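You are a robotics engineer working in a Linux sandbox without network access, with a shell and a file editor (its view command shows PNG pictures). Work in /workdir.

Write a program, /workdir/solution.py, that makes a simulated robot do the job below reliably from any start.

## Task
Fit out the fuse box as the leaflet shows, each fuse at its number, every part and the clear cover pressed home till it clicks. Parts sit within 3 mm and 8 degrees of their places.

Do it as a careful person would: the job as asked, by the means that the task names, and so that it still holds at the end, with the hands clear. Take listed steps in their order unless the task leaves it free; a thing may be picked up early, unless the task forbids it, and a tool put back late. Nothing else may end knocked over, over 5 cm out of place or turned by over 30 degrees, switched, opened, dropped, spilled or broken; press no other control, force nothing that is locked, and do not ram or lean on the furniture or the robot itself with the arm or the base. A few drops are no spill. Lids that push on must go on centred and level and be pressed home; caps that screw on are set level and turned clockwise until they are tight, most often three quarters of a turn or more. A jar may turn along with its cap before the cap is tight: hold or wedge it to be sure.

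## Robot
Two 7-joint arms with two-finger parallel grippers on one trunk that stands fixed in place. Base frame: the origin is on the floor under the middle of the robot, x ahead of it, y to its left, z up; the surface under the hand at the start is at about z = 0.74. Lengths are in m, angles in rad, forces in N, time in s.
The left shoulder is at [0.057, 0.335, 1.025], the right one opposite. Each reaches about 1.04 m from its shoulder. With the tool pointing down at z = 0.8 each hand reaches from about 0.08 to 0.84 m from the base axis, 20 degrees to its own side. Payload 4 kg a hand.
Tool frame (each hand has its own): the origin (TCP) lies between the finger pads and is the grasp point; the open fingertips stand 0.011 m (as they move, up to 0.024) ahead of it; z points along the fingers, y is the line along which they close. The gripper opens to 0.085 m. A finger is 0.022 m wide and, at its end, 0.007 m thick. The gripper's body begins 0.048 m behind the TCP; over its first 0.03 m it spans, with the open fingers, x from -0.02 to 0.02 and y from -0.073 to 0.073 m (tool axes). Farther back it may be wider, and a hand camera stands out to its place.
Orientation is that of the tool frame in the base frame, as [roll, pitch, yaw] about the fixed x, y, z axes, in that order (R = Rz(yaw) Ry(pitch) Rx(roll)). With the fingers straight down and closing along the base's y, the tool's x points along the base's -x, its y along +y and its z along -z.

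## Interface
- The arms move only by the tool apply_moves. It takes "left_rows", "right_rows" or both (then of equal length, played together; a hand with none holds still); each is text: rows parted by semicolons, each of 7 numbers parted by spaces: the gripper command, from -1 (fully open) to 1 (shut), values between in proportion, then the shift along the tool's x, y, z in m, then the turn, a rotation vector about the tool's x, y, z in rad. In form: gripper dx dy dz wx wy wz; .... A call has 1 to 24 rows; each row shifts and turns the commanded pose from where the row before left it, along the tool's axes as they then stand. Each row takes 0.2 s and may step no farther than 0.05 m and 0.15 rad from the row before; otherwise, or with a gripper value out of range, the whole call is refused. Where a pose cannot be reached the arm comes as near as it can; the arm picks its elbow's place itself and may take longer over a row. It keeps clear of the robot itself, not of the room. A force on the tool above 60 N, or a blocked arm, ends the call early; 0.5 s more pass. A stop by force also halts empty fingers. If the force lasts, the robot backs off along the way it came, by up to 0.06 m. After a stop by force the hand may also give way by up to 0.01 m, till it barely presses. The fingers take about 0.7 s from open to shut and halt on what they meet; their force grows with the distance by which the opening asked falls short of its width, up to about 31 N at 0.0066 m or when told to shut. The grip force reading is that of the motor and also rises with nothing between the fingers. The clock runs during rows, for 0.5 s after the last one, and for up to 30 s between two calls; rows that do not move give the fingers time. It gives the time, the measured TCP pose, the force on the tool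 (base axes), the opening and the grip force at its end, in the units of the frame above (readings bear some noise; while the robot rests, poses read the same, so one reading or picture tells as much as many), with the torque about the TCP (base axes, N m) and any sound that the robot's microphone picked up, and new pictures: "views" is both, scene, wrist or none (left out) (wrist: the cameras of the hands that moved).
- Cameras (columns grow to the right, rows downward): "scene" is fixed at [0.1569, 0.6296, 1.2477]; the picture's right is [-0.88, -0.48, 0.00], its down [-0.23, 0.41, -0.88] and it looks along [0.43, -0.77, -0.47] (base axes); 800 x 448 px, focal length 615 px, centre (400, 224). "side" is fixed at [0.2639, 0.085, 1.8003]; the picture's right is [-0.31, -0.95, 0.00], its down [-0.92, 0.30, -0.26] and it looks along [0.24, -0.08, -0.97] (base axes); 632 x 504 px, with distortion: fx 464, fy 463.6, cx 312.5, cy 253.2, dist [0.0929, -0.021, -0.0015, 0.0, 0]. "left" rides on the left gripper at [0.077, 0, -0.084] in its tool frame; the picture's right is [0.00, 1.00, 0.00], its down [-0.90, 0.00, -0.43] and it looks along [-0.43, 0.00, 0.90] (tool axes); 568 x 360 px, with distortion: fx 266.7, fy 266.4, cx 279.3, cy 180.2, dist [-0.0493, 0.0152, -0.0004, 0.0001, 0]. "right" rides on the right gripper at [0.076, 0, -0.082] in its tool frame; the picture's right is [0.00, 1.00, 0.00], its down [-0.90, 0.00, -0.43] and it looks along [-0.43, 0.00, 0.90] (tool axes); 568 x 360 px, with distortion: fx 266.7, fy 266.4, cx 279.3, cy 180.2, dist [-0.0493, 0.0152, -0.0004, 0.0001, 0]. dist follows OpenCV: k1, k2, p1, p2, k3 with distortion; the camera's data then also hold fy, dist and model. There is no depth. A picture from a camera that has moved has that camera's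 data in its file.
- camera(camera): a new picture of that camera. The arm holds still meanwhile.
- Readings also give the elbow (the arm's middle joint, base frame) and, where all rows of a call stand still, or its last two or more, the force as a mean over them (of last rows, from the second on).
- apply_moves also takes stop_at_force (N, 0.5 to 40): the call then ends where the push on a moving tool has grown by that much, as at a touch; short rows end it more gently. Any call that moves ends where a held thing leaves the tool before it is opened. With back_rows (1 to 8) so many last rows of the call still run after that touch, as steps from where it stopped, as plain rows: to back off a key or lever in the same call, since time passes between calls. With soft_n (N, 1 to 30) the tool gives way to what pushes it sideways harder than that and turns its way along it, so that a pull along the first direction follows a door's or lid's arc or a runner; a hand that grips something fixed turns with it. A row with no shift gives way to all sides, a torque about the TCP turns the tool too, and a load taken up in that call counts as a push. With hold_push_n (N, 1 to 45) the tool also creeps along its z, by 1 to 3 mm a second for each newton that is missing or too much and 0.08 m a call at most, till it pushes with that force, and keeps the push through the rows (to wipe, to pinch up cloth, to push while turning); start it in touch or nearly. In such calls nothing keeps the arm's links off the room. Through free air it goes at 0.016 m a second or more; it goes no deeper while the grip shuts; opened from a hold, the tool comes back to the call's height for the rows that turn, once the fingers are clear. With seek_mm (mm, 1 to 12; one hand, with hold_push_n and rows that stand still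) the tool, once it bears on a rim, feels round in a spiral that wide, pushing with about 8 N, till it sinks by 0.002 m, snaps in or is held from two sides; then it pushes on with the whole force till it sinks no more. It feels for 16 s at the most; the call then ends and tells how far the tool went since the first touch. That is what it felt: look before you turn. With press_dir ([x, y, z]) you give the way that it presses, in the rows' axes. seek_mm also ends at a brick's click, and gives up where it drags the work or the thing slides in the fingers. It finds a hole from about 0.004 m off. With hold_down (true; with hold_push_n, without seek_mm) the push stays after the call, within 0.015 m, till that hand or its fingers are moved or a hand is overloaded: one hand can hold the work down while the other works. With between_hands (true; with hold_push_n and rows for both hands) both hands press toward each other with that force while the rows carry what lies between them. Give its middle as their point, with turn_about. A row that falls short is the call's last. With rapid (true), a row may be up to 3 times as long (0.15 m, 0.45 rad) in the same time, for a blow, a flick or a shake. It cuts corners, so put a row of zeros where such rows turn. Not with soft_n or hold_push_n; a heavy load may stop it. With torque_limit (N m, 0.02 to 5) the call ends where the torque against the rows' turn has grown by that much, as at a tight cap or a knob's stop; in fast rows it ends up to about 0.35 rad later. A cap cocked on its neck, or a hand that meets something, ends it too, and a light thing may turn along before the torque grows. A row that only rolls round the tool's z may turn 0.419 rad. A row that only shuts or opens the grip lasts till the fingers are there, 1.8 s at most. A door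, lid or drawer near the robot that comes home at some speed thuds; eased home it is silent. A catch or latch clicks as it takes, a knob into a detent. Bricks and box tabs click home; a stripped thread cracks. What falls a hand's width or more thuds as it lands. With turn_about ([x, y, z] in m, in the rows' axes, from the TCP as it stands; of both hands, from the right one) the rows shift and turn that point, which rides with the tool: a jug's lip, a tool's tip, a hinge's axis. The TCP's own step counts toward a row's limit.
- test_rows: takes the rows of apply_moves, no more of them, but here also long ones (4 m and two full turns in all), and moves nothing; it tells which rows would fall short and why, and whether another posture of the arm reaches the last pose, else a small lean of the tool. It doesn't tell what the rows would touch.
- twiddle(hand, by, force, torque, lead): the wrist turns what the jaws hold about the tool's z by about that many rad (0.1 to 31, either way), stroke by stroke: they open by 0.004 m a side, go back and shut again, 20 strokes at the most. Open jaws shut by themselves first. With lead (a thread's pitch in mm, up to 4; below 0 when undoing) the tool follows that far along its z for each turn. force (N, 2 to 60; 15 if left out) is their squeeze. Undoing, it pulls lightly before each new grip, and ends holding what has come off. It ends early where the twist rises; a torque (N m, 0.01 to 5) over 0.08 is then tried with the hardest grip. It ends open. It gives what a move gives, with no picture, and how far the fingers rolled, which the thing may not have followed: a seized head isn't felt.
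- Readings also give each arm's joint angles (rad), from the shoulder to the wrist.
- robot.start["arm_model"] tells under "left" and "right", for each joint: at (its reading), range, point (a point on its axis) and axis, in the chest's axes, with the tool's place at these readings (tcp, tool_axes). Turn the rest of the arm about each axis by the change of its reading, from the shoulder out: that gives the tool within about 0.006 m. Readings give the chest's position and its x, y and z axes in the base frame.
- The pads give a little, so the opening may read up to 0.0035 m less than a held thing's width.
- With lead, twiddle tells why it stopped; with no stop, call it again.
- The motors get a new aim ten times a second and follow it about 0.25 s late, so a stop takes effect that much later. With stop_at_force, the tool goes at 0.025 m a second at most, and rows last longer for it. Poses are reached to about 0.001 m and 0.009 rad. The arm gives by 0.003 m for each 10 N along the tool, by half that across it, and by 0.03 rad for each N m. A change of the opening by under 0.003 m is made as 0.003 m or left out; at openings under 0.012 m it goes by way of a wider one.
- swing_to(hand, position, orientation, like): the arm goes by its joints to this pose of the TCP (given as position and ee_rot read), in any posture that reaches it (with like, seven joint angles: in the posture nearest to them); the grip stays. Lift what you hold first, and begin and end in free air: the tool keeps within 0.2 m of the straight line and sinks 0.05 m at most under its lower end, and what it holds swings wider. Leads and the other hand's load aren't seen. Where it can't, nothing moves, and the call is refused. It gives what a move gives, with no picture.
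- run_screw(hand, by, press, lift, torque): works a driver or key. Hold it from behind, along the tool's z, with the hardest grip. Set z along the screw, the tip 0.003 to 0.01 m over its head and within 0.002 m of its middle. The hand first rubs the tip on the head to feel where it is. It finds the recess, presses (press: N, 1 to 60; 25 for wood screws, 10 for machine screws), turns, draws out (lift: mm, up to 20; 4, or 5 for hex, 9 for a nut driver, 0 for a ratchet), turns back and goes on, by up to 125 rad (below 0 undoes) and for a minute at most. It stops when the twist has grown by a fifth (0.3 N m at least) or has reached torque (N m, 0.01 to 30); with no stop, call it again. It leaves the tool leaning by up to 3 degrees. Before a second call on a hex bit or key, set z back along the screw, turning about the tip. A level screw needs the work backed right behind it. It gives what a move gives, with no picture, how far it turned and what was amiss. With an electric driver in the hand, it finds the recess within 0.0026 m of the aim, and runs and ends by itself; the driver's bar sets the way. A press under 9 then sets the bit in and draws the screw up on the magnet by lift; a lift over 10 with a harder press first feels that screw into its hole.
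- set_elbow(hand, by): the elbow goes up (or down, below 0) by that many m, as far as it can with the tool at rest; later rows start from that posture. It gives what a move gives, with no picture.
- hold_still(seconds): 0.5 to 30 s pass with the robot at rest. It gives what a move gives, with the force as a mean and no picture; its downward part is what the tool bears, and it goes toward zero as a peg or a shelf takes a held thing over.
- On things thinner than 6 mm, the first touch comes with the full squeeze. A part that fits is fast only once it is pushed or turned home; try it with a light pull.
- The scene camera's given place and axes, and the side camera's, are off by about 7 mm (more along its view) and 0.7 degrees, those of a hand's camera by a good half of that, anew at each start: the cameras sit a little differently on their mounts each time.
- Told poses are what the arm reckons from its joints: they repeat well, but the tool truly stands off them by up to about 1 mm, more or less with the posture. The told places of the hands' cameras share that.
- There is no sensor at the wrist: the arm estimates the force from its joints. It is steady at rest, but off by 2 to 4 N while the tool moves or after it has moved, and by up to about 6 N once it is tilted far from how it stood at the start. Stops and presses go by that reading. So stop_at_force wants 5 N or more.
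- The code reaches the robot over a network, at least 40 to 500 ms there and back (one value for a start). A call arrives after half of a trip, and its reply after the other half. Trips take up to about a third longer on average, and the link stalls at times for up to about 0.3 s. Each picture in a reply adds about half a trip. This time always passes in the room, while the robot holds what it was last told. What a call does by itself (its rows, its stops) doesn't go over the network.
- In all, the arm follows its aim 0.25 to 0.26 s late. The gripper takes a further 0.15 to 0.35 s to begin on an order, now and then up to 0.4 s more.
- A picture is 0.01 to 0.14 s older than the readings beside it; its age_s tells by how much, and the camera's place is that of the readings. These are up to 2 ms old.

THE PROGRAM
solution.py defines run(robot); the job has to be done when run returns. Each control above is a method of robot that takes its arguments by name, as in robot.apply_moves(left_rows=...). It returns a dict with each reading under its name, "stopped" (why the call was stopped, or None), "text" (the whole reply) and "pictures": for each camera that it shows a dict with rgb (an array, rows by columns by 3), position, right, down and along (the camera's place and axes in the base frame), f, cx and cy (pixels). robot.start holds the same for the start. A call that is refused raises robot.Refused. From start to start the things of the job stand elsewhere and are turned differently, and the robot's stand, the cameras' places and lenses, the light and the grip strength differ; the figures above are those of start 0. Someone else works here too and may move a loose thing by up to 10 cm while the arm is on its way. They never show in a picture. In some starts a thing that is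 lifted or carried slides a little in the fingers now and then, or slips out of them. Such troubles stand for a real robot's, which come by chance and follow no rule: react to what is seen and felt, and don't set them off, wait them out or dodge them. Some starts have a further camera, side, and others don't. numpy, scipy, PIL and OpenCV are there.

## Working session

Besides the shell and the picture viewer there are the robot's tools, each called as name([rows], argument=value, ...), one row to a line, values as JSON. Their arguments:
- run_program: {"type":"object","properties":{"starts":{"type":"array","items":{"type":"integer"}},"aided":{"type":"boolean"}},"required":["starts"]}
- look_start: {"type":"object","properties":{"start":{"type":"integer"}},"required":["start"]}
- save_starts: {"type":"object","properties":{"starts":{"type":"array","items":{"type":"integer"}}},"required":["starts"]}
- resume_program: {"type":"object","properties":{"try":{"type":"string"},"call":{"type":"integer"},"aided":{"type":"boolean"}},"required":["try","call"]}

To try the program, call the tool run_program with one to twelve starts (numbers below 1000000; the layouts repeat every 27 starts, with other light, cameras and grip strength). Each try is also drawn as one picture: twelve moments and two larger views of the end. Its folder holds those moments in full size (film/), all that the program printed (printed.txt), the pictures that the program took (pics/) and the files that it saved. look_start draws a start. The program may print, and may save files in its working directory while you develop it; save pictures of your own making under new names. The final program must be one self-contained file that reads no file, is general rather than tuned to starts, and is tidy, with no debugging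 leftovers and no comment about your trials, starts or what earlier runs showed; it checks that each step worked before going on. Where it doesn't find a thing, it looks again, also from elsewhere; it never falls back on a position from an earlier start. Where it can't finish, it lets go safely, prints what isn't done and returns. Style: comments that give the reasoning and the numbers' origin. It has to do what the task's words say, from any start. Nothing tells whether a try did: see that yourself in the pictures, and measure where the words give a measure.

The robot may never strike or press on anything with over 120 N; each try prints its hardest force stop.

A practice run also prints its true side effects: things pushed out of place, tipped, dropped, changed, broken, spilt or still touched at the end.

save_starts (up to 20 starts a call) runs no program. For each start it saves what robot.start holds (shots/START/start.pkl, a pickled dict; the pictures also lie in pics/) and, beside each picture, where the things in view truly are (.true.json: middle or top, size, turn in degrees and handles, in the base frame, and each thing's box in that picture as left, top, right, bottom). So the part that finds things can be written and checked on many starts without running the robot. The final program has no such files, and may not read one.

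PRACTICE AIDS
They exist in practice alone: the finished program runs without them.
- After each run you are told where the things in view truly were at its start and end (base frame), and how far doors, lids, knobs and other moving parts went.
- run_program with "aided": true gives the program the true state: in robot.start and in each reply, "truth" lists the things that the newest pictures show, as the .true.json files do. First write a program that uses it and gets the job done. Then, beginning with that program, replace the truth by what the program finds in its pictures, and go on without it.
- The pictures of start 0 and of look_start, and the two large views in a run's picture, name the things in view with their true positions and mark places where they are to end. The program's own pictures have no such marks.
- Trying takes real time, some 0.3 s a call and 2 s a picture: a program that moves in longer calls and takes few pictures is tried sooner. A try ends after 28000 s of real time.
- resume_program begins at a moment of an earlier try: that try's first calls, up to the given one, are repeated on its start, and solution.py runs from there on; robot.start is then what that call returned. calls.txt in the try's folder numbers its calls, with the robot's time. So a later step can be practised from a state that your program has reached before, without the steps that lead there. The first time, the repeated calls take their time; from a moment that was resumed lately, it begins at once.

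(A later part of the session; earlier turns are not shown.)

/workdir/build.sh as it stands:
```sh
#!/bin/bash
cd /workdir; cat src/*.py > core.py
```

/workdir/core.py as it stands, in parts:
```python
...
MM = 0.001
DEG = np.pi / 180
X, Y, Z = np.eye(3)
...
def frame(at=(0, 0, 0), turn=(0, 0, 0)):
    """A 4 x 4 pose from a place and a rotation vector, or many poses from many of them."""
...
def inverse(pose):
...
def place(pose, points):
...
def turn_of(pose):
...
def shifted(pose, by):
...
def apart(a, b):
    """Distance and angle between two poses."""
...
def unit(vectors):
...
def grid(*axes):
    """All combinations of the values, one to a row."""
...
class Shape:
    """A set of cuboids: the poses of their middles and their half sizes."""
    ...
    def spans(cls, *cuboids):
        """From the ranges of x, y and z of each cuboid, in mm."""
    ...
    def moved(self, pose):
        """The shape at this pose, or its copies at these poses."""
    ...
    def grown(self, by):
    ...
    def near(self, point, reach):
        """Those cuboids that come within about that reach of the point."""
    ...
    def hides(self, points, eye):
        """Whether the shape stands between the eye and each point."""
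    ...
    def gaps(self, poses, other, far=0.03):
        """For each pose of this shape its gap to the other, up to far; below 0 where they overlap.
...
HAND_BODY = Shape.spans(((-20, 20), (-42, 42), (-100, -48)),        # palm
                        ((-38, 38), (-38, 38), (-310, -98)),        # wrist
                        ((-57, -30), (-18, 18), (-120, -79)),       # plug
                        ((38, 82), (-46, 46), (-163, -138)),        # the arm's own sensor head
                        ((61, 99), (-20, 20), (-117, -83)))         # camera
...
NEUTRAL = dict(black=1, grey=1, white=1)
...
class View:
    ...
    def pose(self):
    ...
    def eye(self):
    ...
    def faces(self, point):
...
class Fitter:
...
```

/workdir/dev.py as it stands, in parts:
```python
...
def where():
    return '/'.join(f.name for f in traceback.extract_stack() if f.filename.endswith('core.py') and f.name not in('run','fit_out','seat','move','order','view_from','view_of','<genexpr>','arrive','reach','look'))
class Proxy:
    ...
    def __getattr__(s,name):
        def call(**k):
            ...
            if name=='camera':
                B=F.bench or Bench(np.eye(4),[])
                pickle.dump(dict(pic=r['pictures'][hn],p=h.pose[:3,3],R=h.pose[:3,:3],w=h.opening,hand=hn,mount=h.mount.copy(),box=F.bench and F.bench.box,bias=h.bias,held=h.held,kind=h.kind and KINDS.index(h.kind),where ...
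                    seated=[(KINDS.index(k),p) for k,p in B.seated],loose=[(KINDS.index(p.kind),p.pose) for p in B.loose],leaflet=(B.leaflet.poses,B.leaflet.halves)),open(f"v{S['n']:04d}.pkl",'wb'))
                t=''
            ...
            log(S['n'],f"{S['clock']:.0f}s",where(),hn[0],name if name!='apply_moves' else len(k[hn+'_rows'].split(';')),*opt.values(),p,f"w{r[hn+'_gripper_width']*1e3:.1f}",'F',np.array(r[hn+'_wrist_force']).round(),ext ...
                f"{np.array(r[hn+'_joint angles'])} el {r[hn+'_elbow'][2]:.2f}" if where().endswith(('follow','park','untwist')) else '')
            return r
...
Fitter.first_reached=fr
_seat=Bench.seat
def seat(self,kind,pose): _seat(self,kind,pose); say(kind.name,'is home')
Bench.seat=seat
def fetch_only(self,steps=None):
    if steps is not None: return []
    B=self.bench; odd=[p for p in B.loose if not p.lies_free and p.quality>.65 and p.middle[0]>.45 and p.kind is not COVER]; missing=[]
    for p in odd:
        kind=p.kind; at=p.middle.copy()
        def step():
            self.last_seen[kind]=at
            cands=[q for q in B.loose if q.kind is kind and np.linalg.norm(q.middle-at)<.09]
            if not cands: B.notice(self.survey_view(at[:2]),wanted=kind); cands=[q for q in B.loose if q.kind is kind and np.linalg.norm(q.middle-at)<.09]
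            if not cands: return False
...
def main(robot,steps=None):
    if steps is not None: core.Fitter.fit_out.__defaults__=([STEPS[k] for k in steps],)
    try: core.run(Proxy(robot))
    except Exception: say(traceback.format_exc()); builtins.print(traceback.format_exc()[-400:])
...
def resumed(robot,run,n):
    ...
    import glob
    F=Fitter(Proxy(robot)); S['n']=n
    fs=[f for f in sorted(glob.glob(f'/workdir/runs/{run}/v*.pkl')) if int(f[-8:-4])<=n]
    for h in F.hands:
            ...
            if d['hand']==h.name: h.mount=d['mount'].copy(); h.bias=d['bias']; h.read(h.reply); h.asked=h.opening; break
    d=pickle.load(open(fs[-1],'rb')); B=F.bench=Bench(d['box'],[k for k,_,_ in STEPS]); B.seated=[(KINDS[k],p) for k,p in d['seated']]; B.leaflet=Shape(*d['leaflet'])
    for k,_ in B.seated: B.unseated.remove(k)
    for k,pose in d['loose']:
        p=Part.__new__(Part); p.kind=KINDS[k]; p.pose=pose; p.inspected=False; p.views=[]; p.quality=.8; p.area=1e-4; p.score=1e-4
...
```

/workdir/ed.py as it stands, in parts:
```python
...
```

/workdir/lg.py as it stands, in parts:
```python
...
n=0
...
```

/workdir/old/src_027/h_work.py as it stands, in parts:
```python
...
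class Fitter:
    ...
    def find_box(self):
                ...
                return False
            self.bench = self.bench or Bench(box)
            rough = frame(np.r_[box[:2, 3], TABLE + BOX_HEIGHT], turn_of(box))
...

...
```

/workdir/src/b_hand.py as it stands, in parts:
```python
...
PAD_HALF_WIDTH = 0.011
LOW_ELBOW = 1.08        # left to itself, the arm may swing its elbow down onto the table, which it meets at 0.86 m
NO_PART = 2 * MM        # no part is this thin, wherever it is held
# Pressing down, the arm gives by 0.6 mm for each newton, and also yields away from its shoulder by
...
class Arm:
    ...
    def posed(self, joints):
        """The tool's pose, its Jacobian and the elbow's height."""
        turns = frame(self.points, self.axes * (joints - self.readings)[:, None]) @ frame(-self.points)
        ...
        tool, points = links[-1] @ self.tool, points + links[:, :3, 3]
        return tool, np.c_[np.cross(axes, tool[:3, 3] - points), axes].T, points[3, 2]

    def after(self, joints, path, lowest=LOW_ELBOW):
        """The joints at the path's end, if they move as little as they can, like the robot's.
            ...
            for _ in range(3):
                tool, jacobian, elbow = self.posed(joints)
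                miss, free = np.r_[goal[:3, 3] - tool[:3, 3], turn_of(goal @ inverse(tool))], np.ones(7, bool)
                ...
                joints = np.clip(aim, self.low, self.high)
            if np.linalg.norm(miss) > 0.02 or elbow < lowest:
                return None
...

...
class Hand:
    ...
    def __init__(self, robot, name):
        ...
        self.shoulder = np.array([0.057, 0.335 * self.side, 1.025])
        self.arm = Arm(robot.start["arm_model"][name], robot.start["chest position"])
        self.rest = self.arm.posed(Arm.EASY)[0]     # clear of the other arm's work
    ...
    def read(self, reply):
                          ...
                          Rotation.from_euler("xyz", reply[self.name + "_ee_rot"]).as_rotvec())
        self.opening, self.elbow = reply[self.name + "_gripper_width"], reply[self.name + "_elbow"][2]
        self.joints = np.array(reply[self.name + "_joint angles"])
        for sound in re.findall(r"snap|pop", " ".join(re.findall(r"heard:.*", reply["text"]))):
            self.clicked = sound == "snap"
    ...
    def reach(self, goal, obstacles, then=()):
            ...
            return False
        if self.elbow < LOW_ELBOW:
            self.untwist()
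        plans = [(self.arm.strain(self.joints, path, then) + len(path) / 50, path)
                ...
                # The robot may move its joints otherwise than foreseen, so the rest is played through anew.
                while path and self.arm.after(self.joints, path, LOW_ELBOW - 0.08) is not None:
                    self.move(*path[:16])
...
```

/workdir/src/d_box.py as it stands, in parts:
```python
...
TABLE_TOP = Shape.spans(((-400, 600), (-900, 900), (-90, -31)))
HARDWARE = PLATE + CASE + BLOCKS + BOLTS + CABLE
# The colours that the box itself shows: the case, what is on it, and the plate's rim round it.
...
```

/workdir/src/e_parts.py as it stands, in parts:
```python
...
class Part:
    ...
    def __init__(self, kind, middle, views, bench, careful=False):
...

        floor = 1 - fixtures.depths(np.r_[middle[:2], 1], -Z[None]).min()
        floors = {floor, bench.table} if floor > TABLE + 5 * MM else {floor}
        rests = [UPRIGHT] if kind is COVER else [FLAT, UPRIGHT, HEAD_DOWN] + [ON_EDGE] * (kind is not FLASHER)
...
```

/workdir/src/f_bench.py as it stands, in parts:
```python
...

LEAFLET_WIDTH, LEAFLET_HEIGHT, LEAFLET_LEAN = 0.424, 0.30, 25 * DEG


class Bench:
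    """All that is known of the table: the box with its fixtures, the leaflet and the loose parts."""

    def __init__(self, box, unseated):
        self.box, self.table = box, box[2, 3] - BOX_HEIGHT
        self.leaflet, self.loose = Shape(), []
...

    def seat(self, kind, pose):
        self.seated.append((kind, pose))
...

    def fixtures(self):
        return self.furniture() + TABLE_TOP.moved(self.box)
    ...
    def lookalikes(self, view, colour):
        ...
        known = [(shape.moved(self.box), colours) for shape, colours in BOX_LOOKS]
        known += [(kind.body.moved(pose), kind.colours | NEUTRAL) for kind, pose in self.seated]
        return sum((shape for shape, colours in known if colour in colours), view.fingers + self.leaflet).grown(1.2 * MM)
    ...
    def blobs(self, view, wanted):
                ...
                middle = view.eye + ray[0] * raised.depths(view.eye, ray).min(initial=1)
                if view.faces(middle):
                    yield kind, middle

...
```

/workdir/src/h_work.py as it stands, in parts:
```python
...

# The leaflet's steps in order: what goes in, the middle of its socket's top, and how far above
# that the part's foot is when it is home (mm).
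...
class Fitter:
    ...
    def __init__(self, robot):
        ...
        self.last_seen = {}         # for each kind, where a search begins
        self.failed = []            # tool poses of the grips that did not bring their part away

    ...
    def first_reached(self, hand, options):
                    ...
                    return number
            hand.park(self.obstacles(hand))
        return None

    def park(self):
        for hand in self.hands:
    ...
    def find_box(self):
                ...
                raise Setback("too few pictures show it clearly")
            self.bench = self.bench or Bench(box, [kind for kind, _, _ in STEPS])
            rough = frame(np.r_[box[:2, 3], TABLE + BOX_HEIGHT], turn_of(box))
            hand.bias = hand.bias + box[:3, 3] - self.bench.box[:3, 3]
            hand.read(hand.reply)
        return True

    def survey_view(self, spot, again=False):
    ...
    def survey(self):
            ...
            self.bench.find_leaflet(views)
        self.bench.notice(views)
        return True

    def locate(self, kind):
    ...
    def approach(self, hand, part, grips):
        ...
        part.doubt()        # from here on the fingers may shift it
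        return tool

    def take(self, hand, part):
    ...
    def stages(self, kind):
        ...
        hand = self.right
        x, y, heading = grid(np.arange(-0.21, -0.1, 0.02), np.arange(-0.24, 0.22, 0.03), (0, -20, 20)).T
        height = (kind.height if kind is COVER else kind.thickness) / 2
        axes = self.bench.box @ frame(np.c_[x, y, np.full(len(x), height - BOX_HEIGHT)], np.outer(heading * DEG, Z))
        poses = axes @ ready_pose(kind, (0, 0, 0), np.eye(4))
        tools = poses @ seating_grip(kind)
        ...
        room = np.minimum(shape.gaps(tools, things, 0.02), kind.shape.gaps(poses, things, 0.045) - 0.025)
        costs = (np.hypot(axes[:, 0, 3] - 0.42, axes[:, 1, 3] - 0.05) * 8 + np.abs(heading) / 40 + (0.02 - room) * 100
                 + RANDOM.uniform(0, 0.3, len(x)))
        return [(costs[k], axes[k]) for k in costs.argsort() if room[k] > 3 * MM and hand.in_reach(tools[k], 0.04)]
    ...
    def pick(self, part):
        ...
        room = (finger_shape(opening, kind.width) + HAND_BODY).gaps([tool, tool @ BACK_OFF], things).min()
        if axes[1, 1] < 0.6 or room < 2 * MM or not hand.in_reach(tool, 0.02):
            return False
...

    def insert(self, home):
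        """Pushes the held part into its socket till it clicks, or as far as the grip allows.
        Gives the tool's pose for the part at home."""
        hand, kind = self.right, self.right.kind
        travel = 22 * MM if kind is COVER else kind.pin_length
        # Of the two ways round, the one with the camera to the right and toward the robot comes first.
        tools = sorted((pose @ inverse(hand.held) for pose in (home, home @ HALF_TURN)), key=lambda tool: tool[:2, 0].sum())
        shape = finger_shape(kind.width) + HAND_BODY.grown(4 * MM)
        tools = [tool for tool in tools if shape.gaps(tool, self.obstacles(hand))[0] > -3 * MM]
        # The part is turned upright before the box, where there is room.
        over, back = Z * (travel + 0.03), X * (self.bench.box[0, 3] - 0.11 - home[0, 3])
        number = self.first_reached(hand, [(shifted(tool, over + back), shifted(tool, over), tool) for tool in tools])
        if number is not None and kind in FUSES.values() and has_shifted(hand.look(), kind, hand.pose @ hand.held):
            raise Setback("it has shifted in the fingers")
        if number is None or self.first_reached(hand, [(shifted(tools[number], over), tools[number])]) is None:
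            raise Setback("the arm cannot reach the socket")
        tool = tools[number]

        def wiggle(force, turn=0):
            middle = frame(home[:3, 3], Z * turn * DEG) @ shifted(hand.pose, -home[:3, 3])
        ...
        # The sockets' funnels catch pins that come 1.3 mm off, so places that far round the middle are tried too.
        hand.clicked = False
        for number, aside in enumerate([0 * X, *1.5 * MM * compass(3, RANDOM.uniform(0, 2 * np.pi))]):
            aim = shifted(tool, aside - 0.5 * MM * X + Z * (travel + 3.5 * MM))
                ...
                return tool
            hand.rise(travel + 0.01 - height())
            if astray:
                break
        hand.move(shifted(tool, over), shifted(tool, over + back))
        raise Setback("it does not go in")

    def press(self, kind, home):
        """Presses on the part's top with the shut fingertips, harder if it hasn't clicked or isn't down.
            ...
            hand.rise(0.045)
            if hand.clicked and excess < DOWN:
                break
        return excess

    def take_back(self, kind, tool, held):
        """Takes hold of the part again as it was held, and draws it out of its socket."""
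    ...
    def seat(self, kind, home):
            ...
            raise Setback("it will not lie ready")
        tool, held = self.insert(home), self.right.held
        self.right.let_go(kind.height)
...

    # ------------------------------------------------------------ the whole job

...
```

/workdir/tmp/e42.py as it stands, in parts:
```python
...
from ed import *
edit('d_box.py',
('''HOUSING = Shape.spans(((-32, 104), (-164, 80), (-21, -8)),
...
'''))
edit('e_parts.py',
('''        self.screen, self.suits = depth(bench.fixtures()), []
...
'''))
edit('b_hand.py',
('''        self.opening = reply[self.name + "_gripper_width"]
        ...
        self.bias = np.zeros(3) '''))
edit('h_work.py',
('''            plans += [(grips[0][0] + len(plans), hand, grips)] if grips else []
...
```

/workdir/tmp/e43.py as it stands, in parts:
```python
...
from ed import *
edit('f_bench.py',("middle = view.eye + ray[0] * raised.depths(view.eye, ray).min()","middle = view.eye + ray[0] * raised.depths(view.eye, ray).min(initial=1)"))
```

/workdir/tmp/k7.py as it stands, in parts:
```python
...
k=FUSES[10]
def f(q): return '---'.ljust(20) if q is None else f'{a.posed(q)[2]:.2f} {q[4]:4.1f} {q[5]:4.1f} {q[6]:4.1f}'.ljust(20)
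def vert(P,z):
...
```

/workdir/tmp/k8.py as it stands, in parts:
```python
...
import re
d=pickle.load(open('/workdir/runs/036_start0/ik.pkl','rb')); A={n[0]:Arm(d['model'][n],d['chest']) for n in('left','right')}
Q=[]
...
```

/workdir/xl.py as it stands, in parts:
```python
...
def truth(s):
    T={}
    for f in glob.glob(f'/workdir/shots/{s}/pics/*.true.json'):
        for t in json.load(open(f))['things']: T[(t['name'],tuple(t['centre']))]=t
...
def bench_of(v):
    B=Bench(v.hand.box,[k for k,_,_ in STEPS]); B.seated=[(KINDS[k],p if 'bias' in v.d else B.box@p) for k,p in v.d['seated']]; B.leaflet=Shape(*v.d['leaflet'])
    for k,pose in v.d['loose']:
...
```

```bash
cd /workdir && cat > /tmp/e4.py <<'E'
import sys; sys.path.insert(0,'/workdir')
from ed import *
edit('h_work.py',
('''        x, y, heading = grid(np.arange(-0.21, -0.1, 0.02), np.arange(-0.24, 0.22, 0.03), (0, -20, 20)).T
''','''        # The wrist is most at ease where the hand points a little away from the robot, rather than straight left.
        x, y, heading = grid(np.arange(-0.21, -0.1, 0.02), np.arange(-0.24, 0.34, 0.03), (-15, -25, -5)).T
'''),
('''        axes = self.bench.box @ frame(np.c_[x, y, np.full(len(x), height - BOX_HEIGHT)], np.outer(heading * DEG, Z))
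''','''        axes = self.bench.box @ frame(np.c_[x, y, np.full(len(x), height - BOX_HEIGHT)], np.outer(heading * DEG, Z))
'''),
('''np.hypot(axes[:, 0, 3] - 0.42, axes[:, 1, 3] - 0.05) * 8 + np.abs(heading) / 40 + (0.02 - room) * 100
                 + RANDOM''','''np.hypot(axes[:, 0, 3] - 0.42, axes[:, 1, 3] - 0.11) * 8 + np.abs(heading + 15) / 20
                 + (0.02 - room) * 100 + RANDOM'''),
('''        if axes[1, 1] < 0.6 or room''','''        if kind is not COVER and not -50 * DEG < turn_of(axes)[2] < 10 * DEG or room'''),
('''        shape = finger_shape(kind.width) + HAND_BODY.grown(4 * MM)
''','''        # The fingers count as thicker, so that they can't straddle a neighbour: they would pull it out.
        shape = finger_shape(kind.width, kind.width - 10 * MM) + HAND_BODY.grown(4 * MM)
'''),
('''            if hand.clicked and excess < DOWN:
                break
''','''            if hand.clicked and excess < DOWN or excess < -DOWN:
                break
'''),
)
swap('h_work.py','''        tool, held = self.insert(home), self.right.held''','''    # ------------------------------------------------------------ the whole job''','''        hand, held = self.right, self.right.held
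        tool = self.ways_in(home)[0]
        try:
            tool = self.insert(home)
            hand.let_go(kind.height)
        except Setback as setback:
            # A part that has slipped right over its socket may stand in it, and need only the press.
            if not setback.lost or np.linalg.norm((setback.lost[1] - home[:3, 3])[:2]) > 8 * MM:
                raise
            print(f"{kind.name}: {setback}")
            hand.rise(0.03)
        excess = self.press(kind, home)
        if not hand.clicked or abs(excess) > DOWN:
            if excess > -DOWN:      # else it has fallen over
                self.take_back(kind, shifted(tool, Z * excess), held)
            raise Setback("it did not click home", (kind, home[:3, 3]))
        self.bench.seat(kind, home)
        return True

''')
edit('h_work.py',
('''    def insert(self, home):
        """Pushes the held part into its socket till it clicks, or as far as the grip allows.
        Gives the tool's pose for the part at home."""
        hand, kind = self.right, self.right.kind
        travel = 22 * MM if kind is COVER else kind.pin_length
        # Of the two ways round, the one with the camera to the right and toward the robot comes first.
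        tools = sorted((pose @ inverse(hand.held) for pose in (home, home @ HALF_TURN)), key=lambda tool: tool[:2, 0].sum())
        # The fingers count as thicker, so that they can't straddle a neighbour: they would pull it out.
        shape = finger_shape(kind.width, kind.width - 10 * MM) + HAND_BODY.grown(4 * MM)
        tools = [tool for tool in tools if shape.gaps(tool, self.obstacles(hand))[0] > -3 * MM]
        # The part is turned upright before the box, where there is room.
        over, back = Z * (travel + 0.03), X * (self.bench.box[0, 3] - 0.11 - home[0, 3])
        number = self.first_reached(hand, [(shifted(tool, over + back), shifted(tool, over), tool) for tool in tools])
        if number is not None and kind in FUSES.values() and has_shifted(hand.look(), kind, hand.pose @ hand.held):
            raise Setback("it has shifted in the fingers")
        if number is None or self.first_reached(hand, [(shifted(tools[number], over), tools[number])]) is None:
            raise Setback("the arm cannot reach the socket")
        tool = tools[number]
''','''    def way_in(self, home):
        """The tool's pose for the held part at home. Of the two ways round, the one with the camera
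        to the right and toward the robot is taken, unless the hand has no room there."""
        hand, width = self.right, self.right.kind.width
        # The fingers count as thicker, so that they can't straddle a neighbour: they would pull it out.
        shape = finger_shape(width, width - 10 * MM) + HAND_BODY.grown(4 * MM)
        for tool in sorted(np.array([home, home @ HALF_TURN]) @ inverse(hand.held), key=lambda tool: tool[:2, 0].sum()):
            if shape.gaps(tool, self.obstacles(hand))[0] > -3 * MM:
                return tool
        raise Setback("the hand has no room at the socket")

    def insert(self, home, tool):
        """Pushes the held part into its socket till it clicks, or as far as the grip allows."""
        hand, kind = self.right, self.right.kind
        travel = 22 * MM if kind is COVER else kind.pin_length
        # The part is turned upright before the box, where there is room.
        over = shifted(tool, Z * (travel + 0.03))
        before = shifted(over, X * (self.bench.box[0, 3] - 0.11 - home[0, 3]))
        hand.clicked = False
        if self.first_reached(hand, [(before, over, tool)]) is None:
            raise Setback("the arm cannot reach the socket")
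        if kind in FUSES.values() and has_shifted(hand.look(), kind, hand.pose @ hand.held):
            raise Setback("it has shifted in the fingers")
        if not self.arrive(hand, over, [tool]):
            raise Setback("the arm cannot reach the socket")
'''),
('''        hand.clicked = False
        for number, aside''','''        for number, aside'''),
('''                return tool
            hand.rise(travel''','''                return
            hand.rise(travel'''),
('hand.move(shifted(tool, over), shifted(tool, over + back))','hand.move(over, before)'),
('''        hand, held = self.right, self.right.held
        tool = self.ways_in(home)[0]
        try:
            tool = self.insert(home)
''','''        hand, held, tool = self.right, self.right.held, self.way_in(home)
        try:
            self.insert(home, tool)
'''),
)
E
python /tmp/e4.py && ./build.sh && cat > tmp/k9.py <<'E'
import sys; sys.path.insert(0,'/workdir')
from xl import *
d=pickle.load(open('/workdir/runs/036_start0/ik.pkl','rb'))
class R: start=dict(arm_model=d['model']); 
R.start['chest position']=d['chest']
Hand.read=lambda s,r:None
h=Hand(R,'right'); a=h.arm; h.opening=h.asked=.02
def f(q): return '---'.ljust(20) if q is None else f'{a.posed(q)[2]:.2f} {q[4]:4.1f} {q[5]:4.1f} {q[6]:4.1f}'.ljust(20)
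def best(q,A,B,then):
    if q is None: return None
    h.pose=A; c=[(a.strain(q,p,then)+len(p)/50,i,p) for i,p in enumerate(h.paths(B,Shape.spans(((0,900),(-900,900),(600,740)))))]; s,i,p=min(c,key=lambda c:c[:2])
    return a.after(q,p+list(then)) if np.isfinite(s) else None
bad=0;t=time.time()
for bx,by in((.547,-.12),(.597,-.12),(.547,0),(.547,.13),(.597,.13)):
    s=''
    for n in(0,3,4,5,6,7,14,15):
        k,socket,foot=STEPS[n]; home=frame((bx,by,.771))@frame(np.array(socket)*MM+Z*(foot*MM+k.height/2))
        G=frame((.42,.11,.743),Z*-15*DEG)@ready_pose(k,(0,0,0),np.eye(4))@seating_grip(k); q=best(a.EASY,h.rest,G@BACK_OFF,[G])
        T=sorted((p@seating_grip(k) for p in(home,home@HALF_TURN)),key=lambda t:t[:2,0].sum())[k is DIODE]
        O=shifted(T,Z*.037); S=shifted(O,X*(bx-.11-home[0,3])); q=best(q,shifted(G,Z*.045),S,[O,T]); s+='|'+f(q)
    print(bx,by,s)
print(time.time()-t)
E
python tmp/k9.py
```

```text
0.547 -0.12 |1.28 -0.4  0.8 -1.5 |1.27 -0.2  0.8 -1.4 |1.27 -0.1  0.9 -1.4 |1.27 -0.0  0.8 -1.4 |1.27  0.7  1.3  0.6 |1.30 -0.4  0.6 -1.4 |1.30 -0.2  0.7 -1.4 |1.32 -0.0  0.8 -2.0 
0.597 -0.12 |1.24 -0.3  0.9 -1.6 |1.24 -0.2  1.0 -1.5 |1.24 -0.1  1.0 -1.5 |1.25 -0.0  1.0 -1.5 |1.24  0.8  1.4  0.7 |1.28 -0.3  0.7 -1.5 |1.27 -0.2  0.8 -1.4 |1.30 -0.0  0.9 -1.9 
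0.547 0 |1.26 -0.5  0.8 -1.6 |1.28 -0.4  0.8 -1.5 |1.28 -0.3  0.8 -1.5 |1.29 -0.2  0.7 -1.5 |1.23  0.6  1.4  0.6 |1.29 -0.6  0.6 -1.5 |1.30 -0.4  0.6 -1.4 |1.29 -0.0  1.0 -2.1 
0.547 0.13 |1.22 -0.6  0.9 -1.8 |1.26 -0.5  0.8 -1.6 |1.27 -0.5  0.8 -1.6 |1.29 -0.4  0.7 -1.5 |1.11  0.5  1.8  0.7 |1.26 -0.7  0.7 -1.7 |1.29 -0.6  0.6 -1.5 |1.22 -0.0  1.2 -2.3 
0.597 0.13 |1.17 -0.6  1.1 -1.9 |1.22 -0.5  0.9 -1.7 |1.23 -0.4  0.9 -1.7 |1.26 -0.4  0.8 -1.6 |---                 |1.23 -0.6  0.8 -1.8 |1.26 -0.5  0.7 -1.6 |1.16 -0.1  1.4 -2.3 
5.8808393478393555
```

```bash
cd /workdir && cat > /tmp/e5.py <<'E'
import sys; sys.path.insert(0,'/workdir')
from ed import *
edit('b_hand.py',
('''LOW_ELBOW = 1.08        # left to itself, the arm may swing its elbow down onto the table, which it meets at 0.86 m
''','''SAG = 65 * DEG      # left to itself, the arm may swing its elbow down; at some 110 degrees it meets the table
'''),
('''        """The tool's pose, its Jacobian and the elbow's height."""''','''        """The tool's pose, its Jacobian, and how far the elbow has swung off the top of its circle."""'''),
('''        return tool, np.c_[np.cross(axes, tool[:3, 3] - points), axes].T, points[3, 2]
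''','''        shoulder, elbow, wrist = points[1::2]
        sag = np.arccos(np.clip(np.dot(*unit(np.cross(wrist - shoulder, [elbow - shoulder, Z]))), -1, 1))
        return tool, np.c_[np.cross(axes, tool[:3, 3] - points), axes].T, sag
'''),
('path, lowest=LOW_ELBOW)','path, most_sag=SAG)'),
('tool, jacobian, elbow = self.posed','tool, jacobian, sag = self.posed'),
('elbow < lowest:','sag > most_sag:'),
('''        if self.elbow < LOW_ELBOW:
''','''        if self.arm.posed(self.joints)[2] > SAG:
'''),
('path, LOW_ELBOW - 0.08)','path, SAG + 15 * DEG)'),
('''        self.opening, self.elbow = reply[self.name + "_gripper_width"], reply[self.name + "_elbow"][2]
        self.joints = np.array(reply[self.name + "_joint angles"])
''','''        self.opening, self.joints = reply[self.name + "_gripper_width"], np.array(reply[self.name + "_joint angles"])
'''))
E
python /tmp/e5.py && ./build.sh && sed -i 's/{a.posed(q)\[2\]:.2f}/{a.posed(q)[2]\/DEG:4.0f}/' tmp/k9.py && python tmp/k9.py && python - <<'E'
import sys; sys.path.insert(0,'/workdir')
from xl import *
d=pickle.load(open('/workdir/runs/036_start0/ik.pkl','rb')); a=Arm(d['model']['right'],d['chest']); print(a.points, a.posed(a.EASY)[2]/DEG)
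P=set()
for s in range(27):
    for t in truth(s):
        if t['name'] in('fuse box','fuse block') : P.add((s,t['name'],tuple(np.round(t['centre'][:2],2))))
print(sorted(P)[:30] or {t['name'] for t in truth(0)})
E
```

```text
0.547 -0.12 |  16 -0.4  0.8 -1.5 |  23 -0.2  0.8 -1.4 |  26 -0.1  0.9 -1.4 |  29 -0.0  0.8 -1.4 |  16  0.7  1.3  0.6 |  18 -0.4  0.6 -1.4 |  23 -0.2  0.7 -1.4 |   0 -0.0  0.8 -2.0 
0.597 -0.12 |  17 -0.3  0.9 -1.6 |  24 -0.2  1.0 -1.5 |  27 -0.1  1.0 -1.5 |  30 -0.0  1.0 -1.5 |  20  0.8  1.4  0.7 |  18 -0.3  0.7 -1.5 |  24 -0.2  0.8 -1.4 |   0 -0.0  0.9 -1.9 
0.547 0 |   8 -0.5  0.8 -1.6 |  15 -0.4  0.8 -1.5 |  18 -0.3  0.8 -1.5 |  22 -0.2  0.7 -1.5 |  14  0.6  1.4  0.6 |  10 -0.6  0.6 -1.5 |  17 -0.4  0.6 -1.4 |   1 -0.0  1.0 -2.1 
0.547 0.13 |   2 -0.6  0.9 -1.8 |   6 -0.5  0.8 -1.6 |   9 -0.5  0.8 -1.6 |  14 -0.4  0.7 -1.5 |  12  0.5  1.8  0.7 |   1 -0.7  0.7 -1.7 |   9 -0.6  0.6 -1.5 |   1 -0.0  1.2 -2.3 
0.597 0.13 |   0 -0.6  1.1 -1.9 |   8 -0.5  0.9 -1.7 |  11 -0.4  0.9 -1.7 |  15 -0.4  0.8 -1.6 |---                 |   2 -0.6  0.8 -1.8 |  10 -0.5  0.7 -1.6 |   1 -0.1  1.4 -2.3 
10.771950244903564
[[ 0.06 -0.33  0.9 ]
 [ 0.06 -0.34  1.02]
 [ 0.15 -0.37  1.21]
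 [ 0.25 -0.4   1.39]
 [ 0.41 -0.28  1.38]
 [ 0.5  -0.21  1.37]
 [ 0.5  -0.21  1.2 ]] 0.4199864391791889
{'round flasher', 'green thirty amp fuse', 'orange five amp fuse', 'black relay', 'white relay', 'yellow twenty amp fuse', 'brown diode', 'blue igniter', 'clear fuse cover', 'red ten amp fuse', 'purple three amp fuse', 'blue fifteen amp fuse'}
```

```bash
cd /workdir && python - <<'E'
import sys; sys.path.insert(0,'/workdir')
from xl import *
L={}
for r in sorted(glob.glob('/workdir/runs/0[23]*_start*')):
    fs=sorted(glob.glob(r+'/v0*.pkl'))
    if fs:
        b=pickle.load(open(fs[-1],'rb')).get('box')
        if b is not None: L.setdefault(int(r.split('start')[-1])%27,set()).add((round(b[0,3],2),round(b[1,3],2),round(turn_of(b)[2]/DEG)))
for k in sorted(L): print(k,[tuple(map(float,x)) for x in L[k]],end='; ')
print([k for k in range(27) if k not in L])
E
cat shots/22/pics/000_side.true.json | python -c "
import json,sys; d=json.load(sys.stdin); print(d.keys()); print([(t['name'][:9],[round(x,2) for x in t['centre']]) for t in d['things']])"
```

```text
0 [(0.55, -0.07, 0.0)]; 1 [(0.55, -0.02, 0.0)]; 2 [(0.6, 0.03, 0.0)]; 3 [(0.55, -0.12, 0.0)]; 4 [(0.55, 0.03, 0.0)]; 5 [(0.6, 0.03, 0.0)]; 6 [(0.55, -0.02, 0.0)]; 7 [(0.55, 0.08, 0.0)]; 8 [(0.55, -0.12, 0.0)]; 9 [(0.55, 0.03, 0.0)]; 10 [(0.6, -0.07, 0.0)]; 11 [(0.55, 0.08, 0.0)]; 12 [(0.55, -0.07, 0.0)]; 13 [(0.55, 0.03, 0.0)]; 14 [(0.6, 0.03, 0.0)]; 15 [(0.6, -0.02, 0.0)]; 16 [(0.6, -0.07, 0.0)]; 17 [(0.55, -0.07, 0.0)]; 18 [(0.6, -0.02, 0.0)]; 19 [(0.55, 0.03, 0.0)]; 20 [(0.6, 0.03, 0.0)]; 21 [(0.55, -0.02, 0.0)]; 23 [(0.55, -0.02, 0.0)]; 25 [(0.55, -0.02, 0.0)]; 26 [(0.55, 0.13, 0.0)]; [22, 24]
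dict_keys(['time_s', 'things'])
[('green thi', [0.57, 0.28, 0.74]), ('blue fift', [0.47, 0.21, 0.74]), ('red ten a', [0.59, 0.13, 0.74]), ('orange fi', [0.41, 0.28, 0.74]), ('yellow tw', [0.51, 0.14, 0.75]), ('red ten a', [0.53, 0.25, 0.76]), ('purple th', [0.72, 0.23, 0.74]), ('blue fift', [0.54, 0.34, 0.74]), ('black rel', [0.84, -0.25, 0.75]), ('white rel', [0.7, -0.29, 0.75]), ('white rel', [0.74, -0.34, 0.75]), ('black rel', [0.46, -0.21, 0.75]), ('round fla', [0.53, -0.54, 0.75]), ('brown dio', [0.52, -0.56, 0.74]), ('blue igni', [0.42, -0.47, 0.75]), ('clear fus', [0.72, 0.13, 0.75])]
```

```bash
cd /workdir && grep -h "heard:.*pop" runs/03[2345]_*/log.txt | cut -c1-110 | awk '{print $3}' | sort | uniq -c; grep -h -o "heard:.*" runs/03[45]_*/log.txt | sed 's/ in row.*//; s/\[.*//' | cut -c1-60 | sort | uniq -c | sort -rn | head -8
cat > /tmp/e6.py <<'E'
import sys; sys.path.insert(0,'/workdir')
from ed import *
swap('f_bench.py','class Bench:','    def fixtures(self)','''class Step:
    """A step of the leaflet: what goes in, and the pose at which that is home."""

    def __init__(self, kind, home):
        self.kind, self.home = kind, home
        self.done, self.attempts = False, 0


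class Bench:
    """All that is known of the table: the box with what is in it, the leaflet and the loose parts."""

    def __init__(self, box):
        self.box, self.table = box, box[2, 3] - BOX_HEIGHT
        self.leaflet, self.loose = Shape(), []
        self.steps = [Step(kind, box @ frame(np.array(socket) * MM + Z * (foot * MM + kind.height / 2)))
                      for kind, socket, foot in STEPS]

    @property
    def seated(self):
        return [step for step in self.steps if step.done]

    @property
    def unseated(self):
        """The kind of each part that is still to go in."""
        return [step.kind for step in self.steps if not step.done]

    def tick(self, step):
        step.done = True
        self.loose = [part for part in self.loose if part.kind in self.unseated]

    def furniture(self):
        """All that stays in place on the table."""
        parts = (step.kind.body.moved(step.home) for step in self.seated)
        return sum(parts, (HARDWARE + RACKS).moved(self.box)) + self.leaflet

''')
edit('f_bench.py',('''LEAFLET_WIDTH, LEAFLET_HEIGHT, LEAFLET_LEAN = 0.424, 0.30, 25 * DEG
''','''LEAFLET_WIDTH, LEAFLET_HEIGHT, LEAFLET_LEAN = 0.424, 0.30, 25 * DEG
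# The leaflet's steps in order: what goes in, the middle of its socket's top, and how far above
# that the part's foot is when it is home (mm).
STEPS = [*zip((BLACK_RELAY, WHITE_RELAY, WHITE_RELAY, BLACK_RELAY), RELAY_SOCKETS, [-4.4] * 4),
         (FLASHER, FLASHER_SLOT, 0.7), (IGNITER, IGNITER_SOCKET, 2), (DIODE, DIODE_SLOT, 2),
         *zip((FUSES[amps] for amps in (30, 15, 10, 5, 20, 10, 3, 15)), FUSE_SLOTS, [0.7] * 8),
         (COVER, (0, 0, 0), -6.5)]
'''),
('''[(kind.body.moved(pose), kind.colours | NEUTRAL) for kind, pose in self.seated]''','''[(step.kind.body.moved(step.home), step.kind.colours | NEUTRAL) for step in self.seated]'''))
swap('h_work.py',"# The leaflet's steps in order","DOWN = ",'')
edit('h_work.py',('Bench(box, [kind for kind, _, _ in STEPS])','Bench(box)'))
swap('h_work.py','    def press(self','    def take_back','''    def press(self, step):
        """Presses on the part's top with the shut fingertips, harder if it hasn't clicked or isn't down.
        Gives how much higher than at home the top was felt."""
        hand = self.right
        top = place(step.home, Z * step.kind.height / 2) + Z * tip_reach(0)
        tools = [pointing_down(top, turn_of(self.bench.box)[2] + yaw * DEG) for yaw in (90, -90)]
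        tools.sort(key=lambda tool: apart(tool, hand.pose)[1])
        hand.asked = 0
        number = self.first_reached(hand, [(shifted(tool, Z * 0.025), tool) for tool in tools])
        if number is None:
            raise Setback("the arm cannot reach it to press it", (step.kind, top))
        for force in (16, 30, 30):
            hand.move(shifted(tools[number], Z * 6 * MM))
            hand.push(force)
            excess = hand.pose[2, 3] - top[2]
            hand.rise(0.045 - min(excess, 0))
            if hand.clicked and excess < DOWN or excess < -DOWN:
                break
        return excess

''')
swap('h_work.py','    def seat(self',None,'''    def seat(self, step):
        """One attempt at getting the step's part home."""
        hand, kind = self.right, step.kind
        for _ in range(4):
            part = self.locate(kind)
            if part is None:
                step.attempts += ATTEMPTS
                raise Setback("it is not to be found")
            if self.pick(part):
                break
            self.fetch(part)
        else:
            raise Setback("it will not lie ready")
        held, tool = hand.held, self.way_in(step.home)
        try:
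            self.insert(step.home, tool)
            hand.let_go(kind.height)
        except Setback as setback:
            # A part that has slipped right over its socket may stand in it, and need only the press.
            if not setback.lost or np.linalg.norm((setback.lost[1] - step.home[:3, 3])[:2]) > 8 * MM:
                raise
            print(f"{kind.name}: {setback}")
            hand.rise(0.03)
        excess = self.press(step)
        if not hand.clicked or abs(excess) > DOWN:
            if excess > -DOWN:      # else it has fallen over
                self.take_back(kind, shifted(tool, Z * excess), held)
            raise Setback("it did not click home", (kind, step.home[:3, 3]))
        self.bench.tick(step)

    def recheck(self):
        """Wherever a catch was heard to let go, presses the parts round that place and feels if they are home."""
        for hand in self.hands:
            while hand.pops:
                for step in self.bench.seated:
                    self.right.clicked = True
                    if np.linalg.norm((hand.pops[0] - step.home[:3, 3])[:2]) < 0.04 and abs(self.press(step)) > DOWN:
                        step.done = False
                        raise Setback(f"the {step.kind.name} has come out", (step.kind, step.home[:3, 3]))
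                hand.pops.pop(0)

    # ------------------------------------------------------------ the whole job

    def attempt(self, name, action, *arguments):
        """Gives whether the action went through. It begins with the hands empty and clear of the work."""
        try:
            for hand in self.hands:
                if hand.pose[2, 3] < 0.83:
                    (hand.draw_up if hand.kind else hand.rise)(0.04)
                if hand.kind:
                    self.lay_down(hand)
            if self.setbacks > 1:       # from another posture, what failed twice may work
                self.park()
            self.recheck()
            action(*arguments)
            self.setbacks = 0
        except Setback as setback:
            print(f"{name}: {setback}")
            self.setbacks += 1
            self.last_seen.update([setback.lost] if setback.lost else [])
        return self.setbacks == 0

    def persist(self, name, action):
        return any(self.attempt(name, action) for _ in range(ATTEMPTS))

    def next_step(self, allowed):
        """The first step that is open and has attempts left. The cover stays off while a fuse is missing."""
        fuses_in = not set(FUSES.values()) & set(self.bench.unseated)
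        return next((step for step in self.bench.steps if not step.done and step.attempts < allowed
                     and (fuses_in or step.kind is not COVER)), None)

    def fit_out(self):
        for allowed in (ATTEMPTS, 2 * ATTEMPTS):     # a part that was hemmed in or hidden may lie free later
            while step := self.next_step(allowed):
                step.attempts += 1
                self.attempt(step.kind.name, self.seat, step)


def run(robot):
    fitter = Fitter(robot)
    if fitter.persist("fuse box", fitter.find_box) and fitter.persist("survey", fitter.survey):
        fitter.fit_out()
        names = ", ".join(kind.name for kind in fitter.bench.unseated)
        print(f"Not fitted: {names}." if names else "All parts are fitted and have clicked home.")
    else:
        print("Nothing is fitted: the fuse box and its parts could not be made out.")
    fitter.persist("parking", fitter.park)
''')
edit('h_work.py',
('''            hand.park(self.obstacles(hand))
        return True

    # ---''','''            hand.park(self.obstacles(hand))

    # ---'''),
('''            hand.read(hand.reply)
        return True
''','''            hand.read(hand.reply)
'''),
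('''        self.bench.notice(views)
        return True
''','''        self.bench.notice(views)
'''),
('''        self.failed = []   ''','''        self.setbacks = 0           # how many attempts in a row have failed
        self.failed = []   '''))
E
python /tmp/e6.py && ./build.sh && python -c "import core"
```

```text
      5 persist/insert
      2 persist/insert/rise
    304 heard: snap  
      7 heard: pop  
      1 heard: thud, thud  
      1 heard: thud
```

```bash
cd /workdir && cat tmp/v1.py; cat > /tmp/e7.py <<'E'
import sys; sys.path.insert(0,'/workdir')
from ed import *
edit('h_work.py',('''            while hand.pops:
''','''            while hand.pops and COVER in self.bench.unseated:
'''))
edit('/workdir/xl.py',("""B=Bench(v.hand.box,[k for k,_,_ in STEPS]); B.seated=[(KINDS[k],p if 'bias' in v.d else B.box@p) for k,p in v.d['seated']]; B.leaflet""",
"""B=Bench(v.hand.box)
    for k,p in v.d['seated']: min((s for s in B.steps if s.kind is KINDS[k]),key=lambda s:apart(s.home,p if 'bias' in v.d else B.box@p)[0]).done=True
    B.leaflet"""))
edit('/workdir/dev.py',("Bench(np.eye(4),[])","Bench(np.eye(4))"),("[(KINDS.index(k),p) for k,p in B.seated]","[(KINDS.index(s.kind),s.home) for s in B.seated]"),
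("""_seat=Bench.seat
def seat(self,kind,pose): _seat(self,kind,pose); say(kind.name,'is home')
Bench.seat=seat""","""_tick=Bench.tick
def tick(self,step): _tick(self,step); say(step.kind.name,'is home')
Bench.tick=tick"""),
("('run','fit_out','seat','move',","('run','fit_out','attempt','persist','seat','move',"),
("""f"{np.array(r[hn+'_joint angles'])} el {r[hn+'_elbow'][2]:.2f}" if where().endswith(('follow','park','untwist')) else '')""",
"""f"{np.array(r[hn+'_joint angles'])} el {r[hn+'_elbow'][2]:.2f}" if any(f.name in('reach','untwist') for f in traceback.extract_stack()) else '')"""),
("""    if steps is not None: core.Fitter.fit_out.__defaults__=([STEPS[k] for k in steps],)
""","""    if steps is not None:
        ns=Fitter.next_step
        def next_step(self,allowed):
            for k,s in enumerate(self.bench.steps):
                if k not in steps: s.attempts=99
            return next((s for s in self.bench.steps if not s.done and s.attempts<allowed),None)
        Fitter.next_step=next_step
"""),
("""    F=Fitter(Proxy(robot)); S['n']=n
""","""    P=Proxy(robot); m=pickle.load(open('/workdir/runs/036_start0/ik.pkl','rb')); P.start=dict({'arm_model':m['model'],'chest position':m['chest']},**P.start)
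    F=Fitter(P); S['n']=n
"""),
("""B=F.bench=Bench(d['box'],[k for k,_,_ in STEPS]); B.seated=[(KINDS[k],p) for k,p in d['seated']]; B.leaflet=Shape(*d['leaflet'])
    for k,_ in B.seated: B.unseated.remove(k)
""","""B=F.bench=Bench(d['box']); B.leaflet=Shape(*d['leaflet'])
    for k,p in d['seated']: min((s for s in B.steps if s.kind is KINDS[k]),key=lambda s:apart(s.home,p)[0]).done=True
"""))
edit('f_bench.py',('''                if view.faces(middle):
                    yield''','''                if view.faces(middle) and TABLE_AREA.moved(self.box).near(middle, 0).poses.size:
                    yield'''))
edit('d_box.py',('''HARDWARE = PLATE''','''TABLE_AREA = Shape.spans(((-345, 600), (-655, 570), (-31, 60)))      # the room over the table, short of its edges
HARDWARE = PLATE'''))
edit('e_parts.py',('''-Z[None]).min()
''','''-Z[None]).min(initial=1 - TABLE)
'''))
E
python /tmp/e7.py && ./build.sh && for s in 94 97 99 102; do python lg.py 035_start$s 140 190 'look|DROP' | cut -c1-70 | tr '\n' ';' ; echo; done
```

```text
import sys; sys.path.insert(0,'/workdir')
from xl import *
# usage: v1.py scale cols  run:n,n,n@x,y,z ...
sc,cols=float(sys.argv[1]),int(sys.argv[2]); ims=[]
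for a in sys.argv[3:]:
    run,rest=a.split(':'); ns,at=rest.split('@'); at=np.array(eval(at))*1e-3
    for n in ns.split(','):
        v=load('035_start'+run,int(n)); B=bench_of(v)
        near=[p for p in B.loose if np.linalg.norm(p.middle-at)<.03]
        ims.append(lab(crop(v,at,int(120/sc),sc,[p.shape() for p in near[:1]]),f'{run}:{n}'))
save('tmp/a.png',tile(ims,cols))
144 persist/fetch/lay_down look;151 persist/pick/approach look;## 161 t=233 cpu=33 real=398 DROP black relay [46.7 56.5 39.1];164 persist/insert look;168 persist/insert look;172 persist/insert look;178 persist/insert look;182 persist/insert look;187 persist/insert look;
## 147 t=252 cpu=39 real=413 DROP black relay [12.2 55.3 39.5];150 persist/insert look;154 persist/insert look;158 persist/insert look;164 persist/insert look;168 persist/insert look;174 persist/locate/inspect look;180 persist/locate/inspect look;184 persist/locate/inspect look;190 persist/fetch/approach look;
## 146 t=266 cpu=36 real=445 DROP black relay [25.7 55.8 39.2];149 persist/insert look;153 persist/insert look;157 persist/insert look;162 persist/insert look;166 persist/insert look;174 persist/locate/survey_view look;177 persist/locate/survey_view look;180 persist/locate/survey_view look;186 persist/locate/survey_view look;
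142 persist/fetch/lay_down look;148 persist/pick/approach look;## 158 t=237 cpu=36 real=420 DROP black relay [28.6 56.1 38.9];161 persist/insert look;165 persist/insert look;169 persist/insert look;175 persist/insert look;179 persist/insert look;185 persist/insert look;
```

```bash
cd /workdir && cat > tmp/v2.py <<'E'
import sys; sys.path.insert(0,'/workdir')
from xl import *
# usage: v2.py scale cols gamma name run:n,n,n ...  (centred on the true part nearest to the box)
sc,cols,gam,name=float(sys.argv[1]),int(sys.argv[2]),float(sys.argv[3]),sys.argv[4]; ims=[]
for a in sys.argv[5:]:
    run,ns=a.split(':'); vs=[load(run if '_' in run else '035_start'+run,int(n)) for n in ns.split(',')]
    T=[t for v in vs for t in (v.d['truth']['things'] if isinstance(v.d['truth'],dict) else v.d['truth']) if t['name'].endswith(name)]
    t=min(T,key=lambda t:np.linalg.norm(t['centre']-place(vs[0].hand.box,(.03,0,0)))); at=np.array(t['centre']); print(run,place(inverse(vs[0].hand.box),at)*1e3,t.get('tilt'),t.get('yaw'))
    for v in vs: ims.append(lab(crop(v,at,int(130/sc),sc,gam=gam),f'{run}:{v.n}'))
save('tmp/a.png',tile(ims,cols))
E
python tmp/v2.py 2.6 5 .55 "black relay" 94:164,168,172,178,182 97:150,154,158,164,168 99:149,153,157,162,166 102:161,165,169,175,179
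```

```text
94 [23.16 34.01  4.1 ] 100 -177.0
97 [40.48 56.76  8.7 ] 180 -88.0
99 [25.72 56.26 10.54] 0 -90.0
102 [27.93 55.49 10.14] 0 -90.0
```

View /workdir/tmp/a.png

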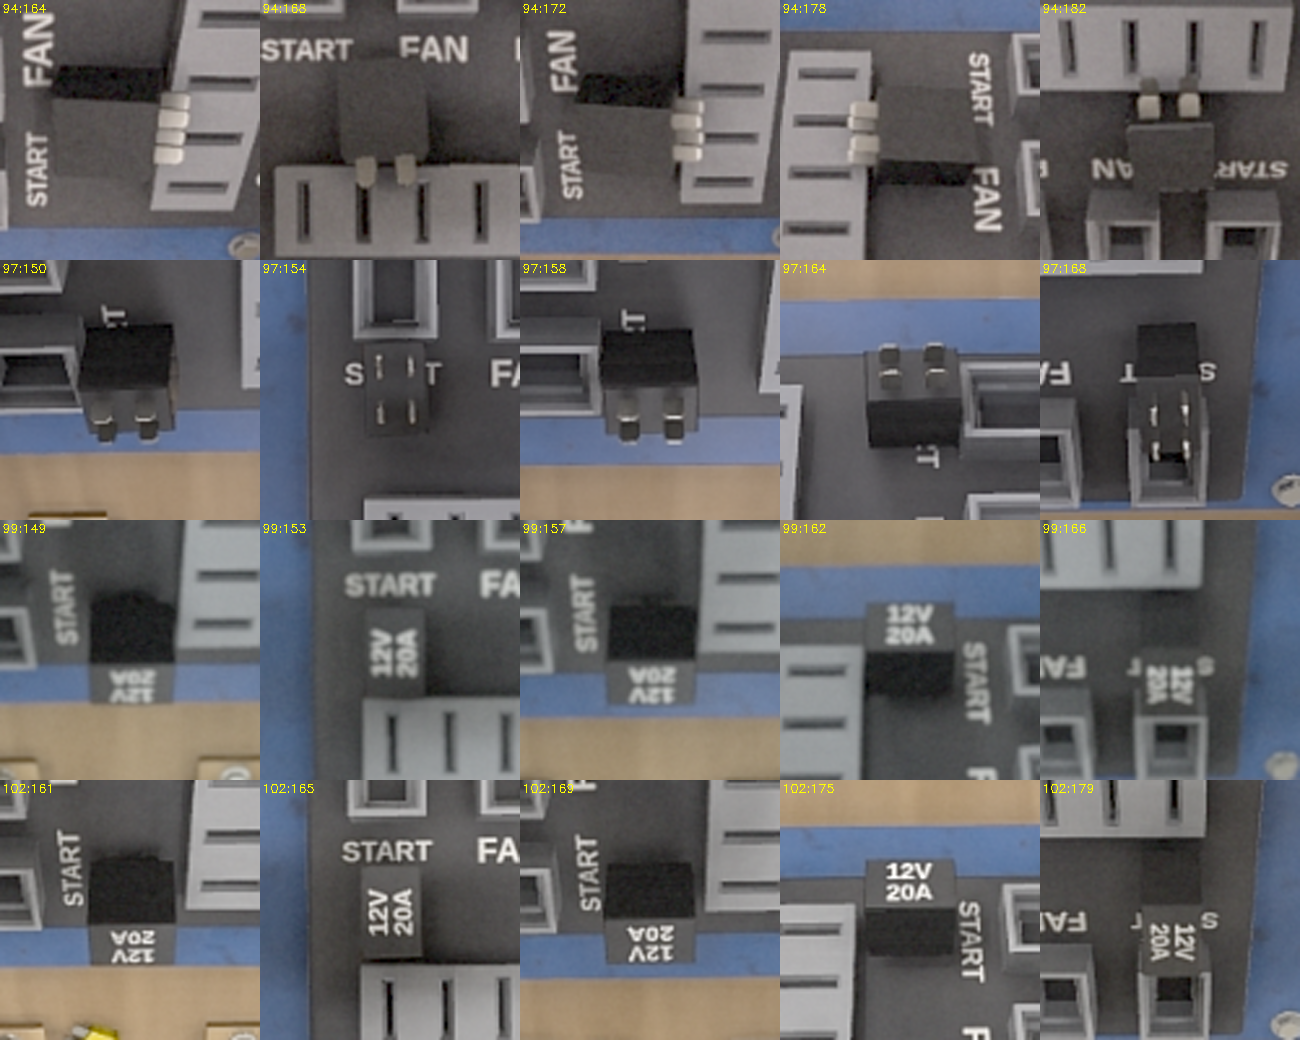

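```bash
cd /workdir && cat > tmp/v3.py <<'E'
import sys; sys.path.insert(0,'/workdir')
from xl import *
ims=[]
for a in sys.argv[1:]:
    run,ns=a.split(':')
    for n in ns.split(','):
        v=load(run if '_' in run else '035_start'+run,int(n)); B=bench_of(v)
        xs,ys=np.arange(-45,115,.75)*MM,np.arange(-170,110,.75)*MM; P=B.box@frame(Z*-.008)
        g=np.log(cv2.GaussianBlur(np.float32(v.rgb).mean(-1),(0,0),1)+3); G=v.plan(g,P,xs,ys)
        pts=place(P,np.stack(np.meshgrid(xs,ys,0,indexing='ij'),-1).reshape(-1,3))
        known=sum((s.kind.body.moved(s.home) for s in B.seated),(BLOCKS+LABELS+CABLE).moved(B.box)).grown(1.2*MM)
        free=(v.sees(pts,known)&CASE.moved(B.box).grown(np.array([-1,-1,1])*MM).hides(pts,pts[0]*0+v.eye)).reshape(G.shape)
        d=G-np.median(G[free]); im=np.uint8(np.clip(np.stack([128+d*250,128+d*250,128+d*250],-1),0,255)); im[free&(d<-.25)]=(255,255,0); im[free&(d<-.38)]=(255,0,0); im[~free]=im[~free]//3+(0,0,60)
        ims.append(lab(np.ascontiguousarray(im[::-1,::-1]),f'{run}:{n}'))
save('tmp/a.png',tile(ims,4))
E
python lg.py 035_start96 1080 1400 'locate.* look' | cut -d' ' -f1 | tr '\n' ' '; python tmp/v3.py 94:164,168,178,182 97:150,154,164,168 99:149,162,166,174 102:161,165,175,179 81:687,692,697,702 
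```

```text
1201 1207 1211 1255 1258 1264 1268 1289 1292 1297 1302 1372 Traceback (most recent call last):
  File "/workdir/tmp/v3.py", line 7, in <module>
    v=load(run if '_' in run else '035_start'+run,int(n)); B=bench_of(v)
  File "/workdir/xl.py", line 59, in load
    d=pickle.load(open(glob.glob(f'/workdir/runs/{run}*/v{n:04d}.pkl')[0],'rb')); h=H(d['hand'],d['mount']); h.box=d['box']; h.bias=d.get('bias',h.bias)
                       ~~~~~~~~~~~~~~~~~~~~~~~~~~~~~~~~~~~~~~~~~~~~~~~^^^
IndexError: list index out of range
```

```bash
cd /workdir && python tmp/v3.py 94:164,168,178,182 97:150,154,164,168 99:149,162,166,174 102:161,165,175,179 96:1201,1258,1297,1302
```

```text
(no output)
```

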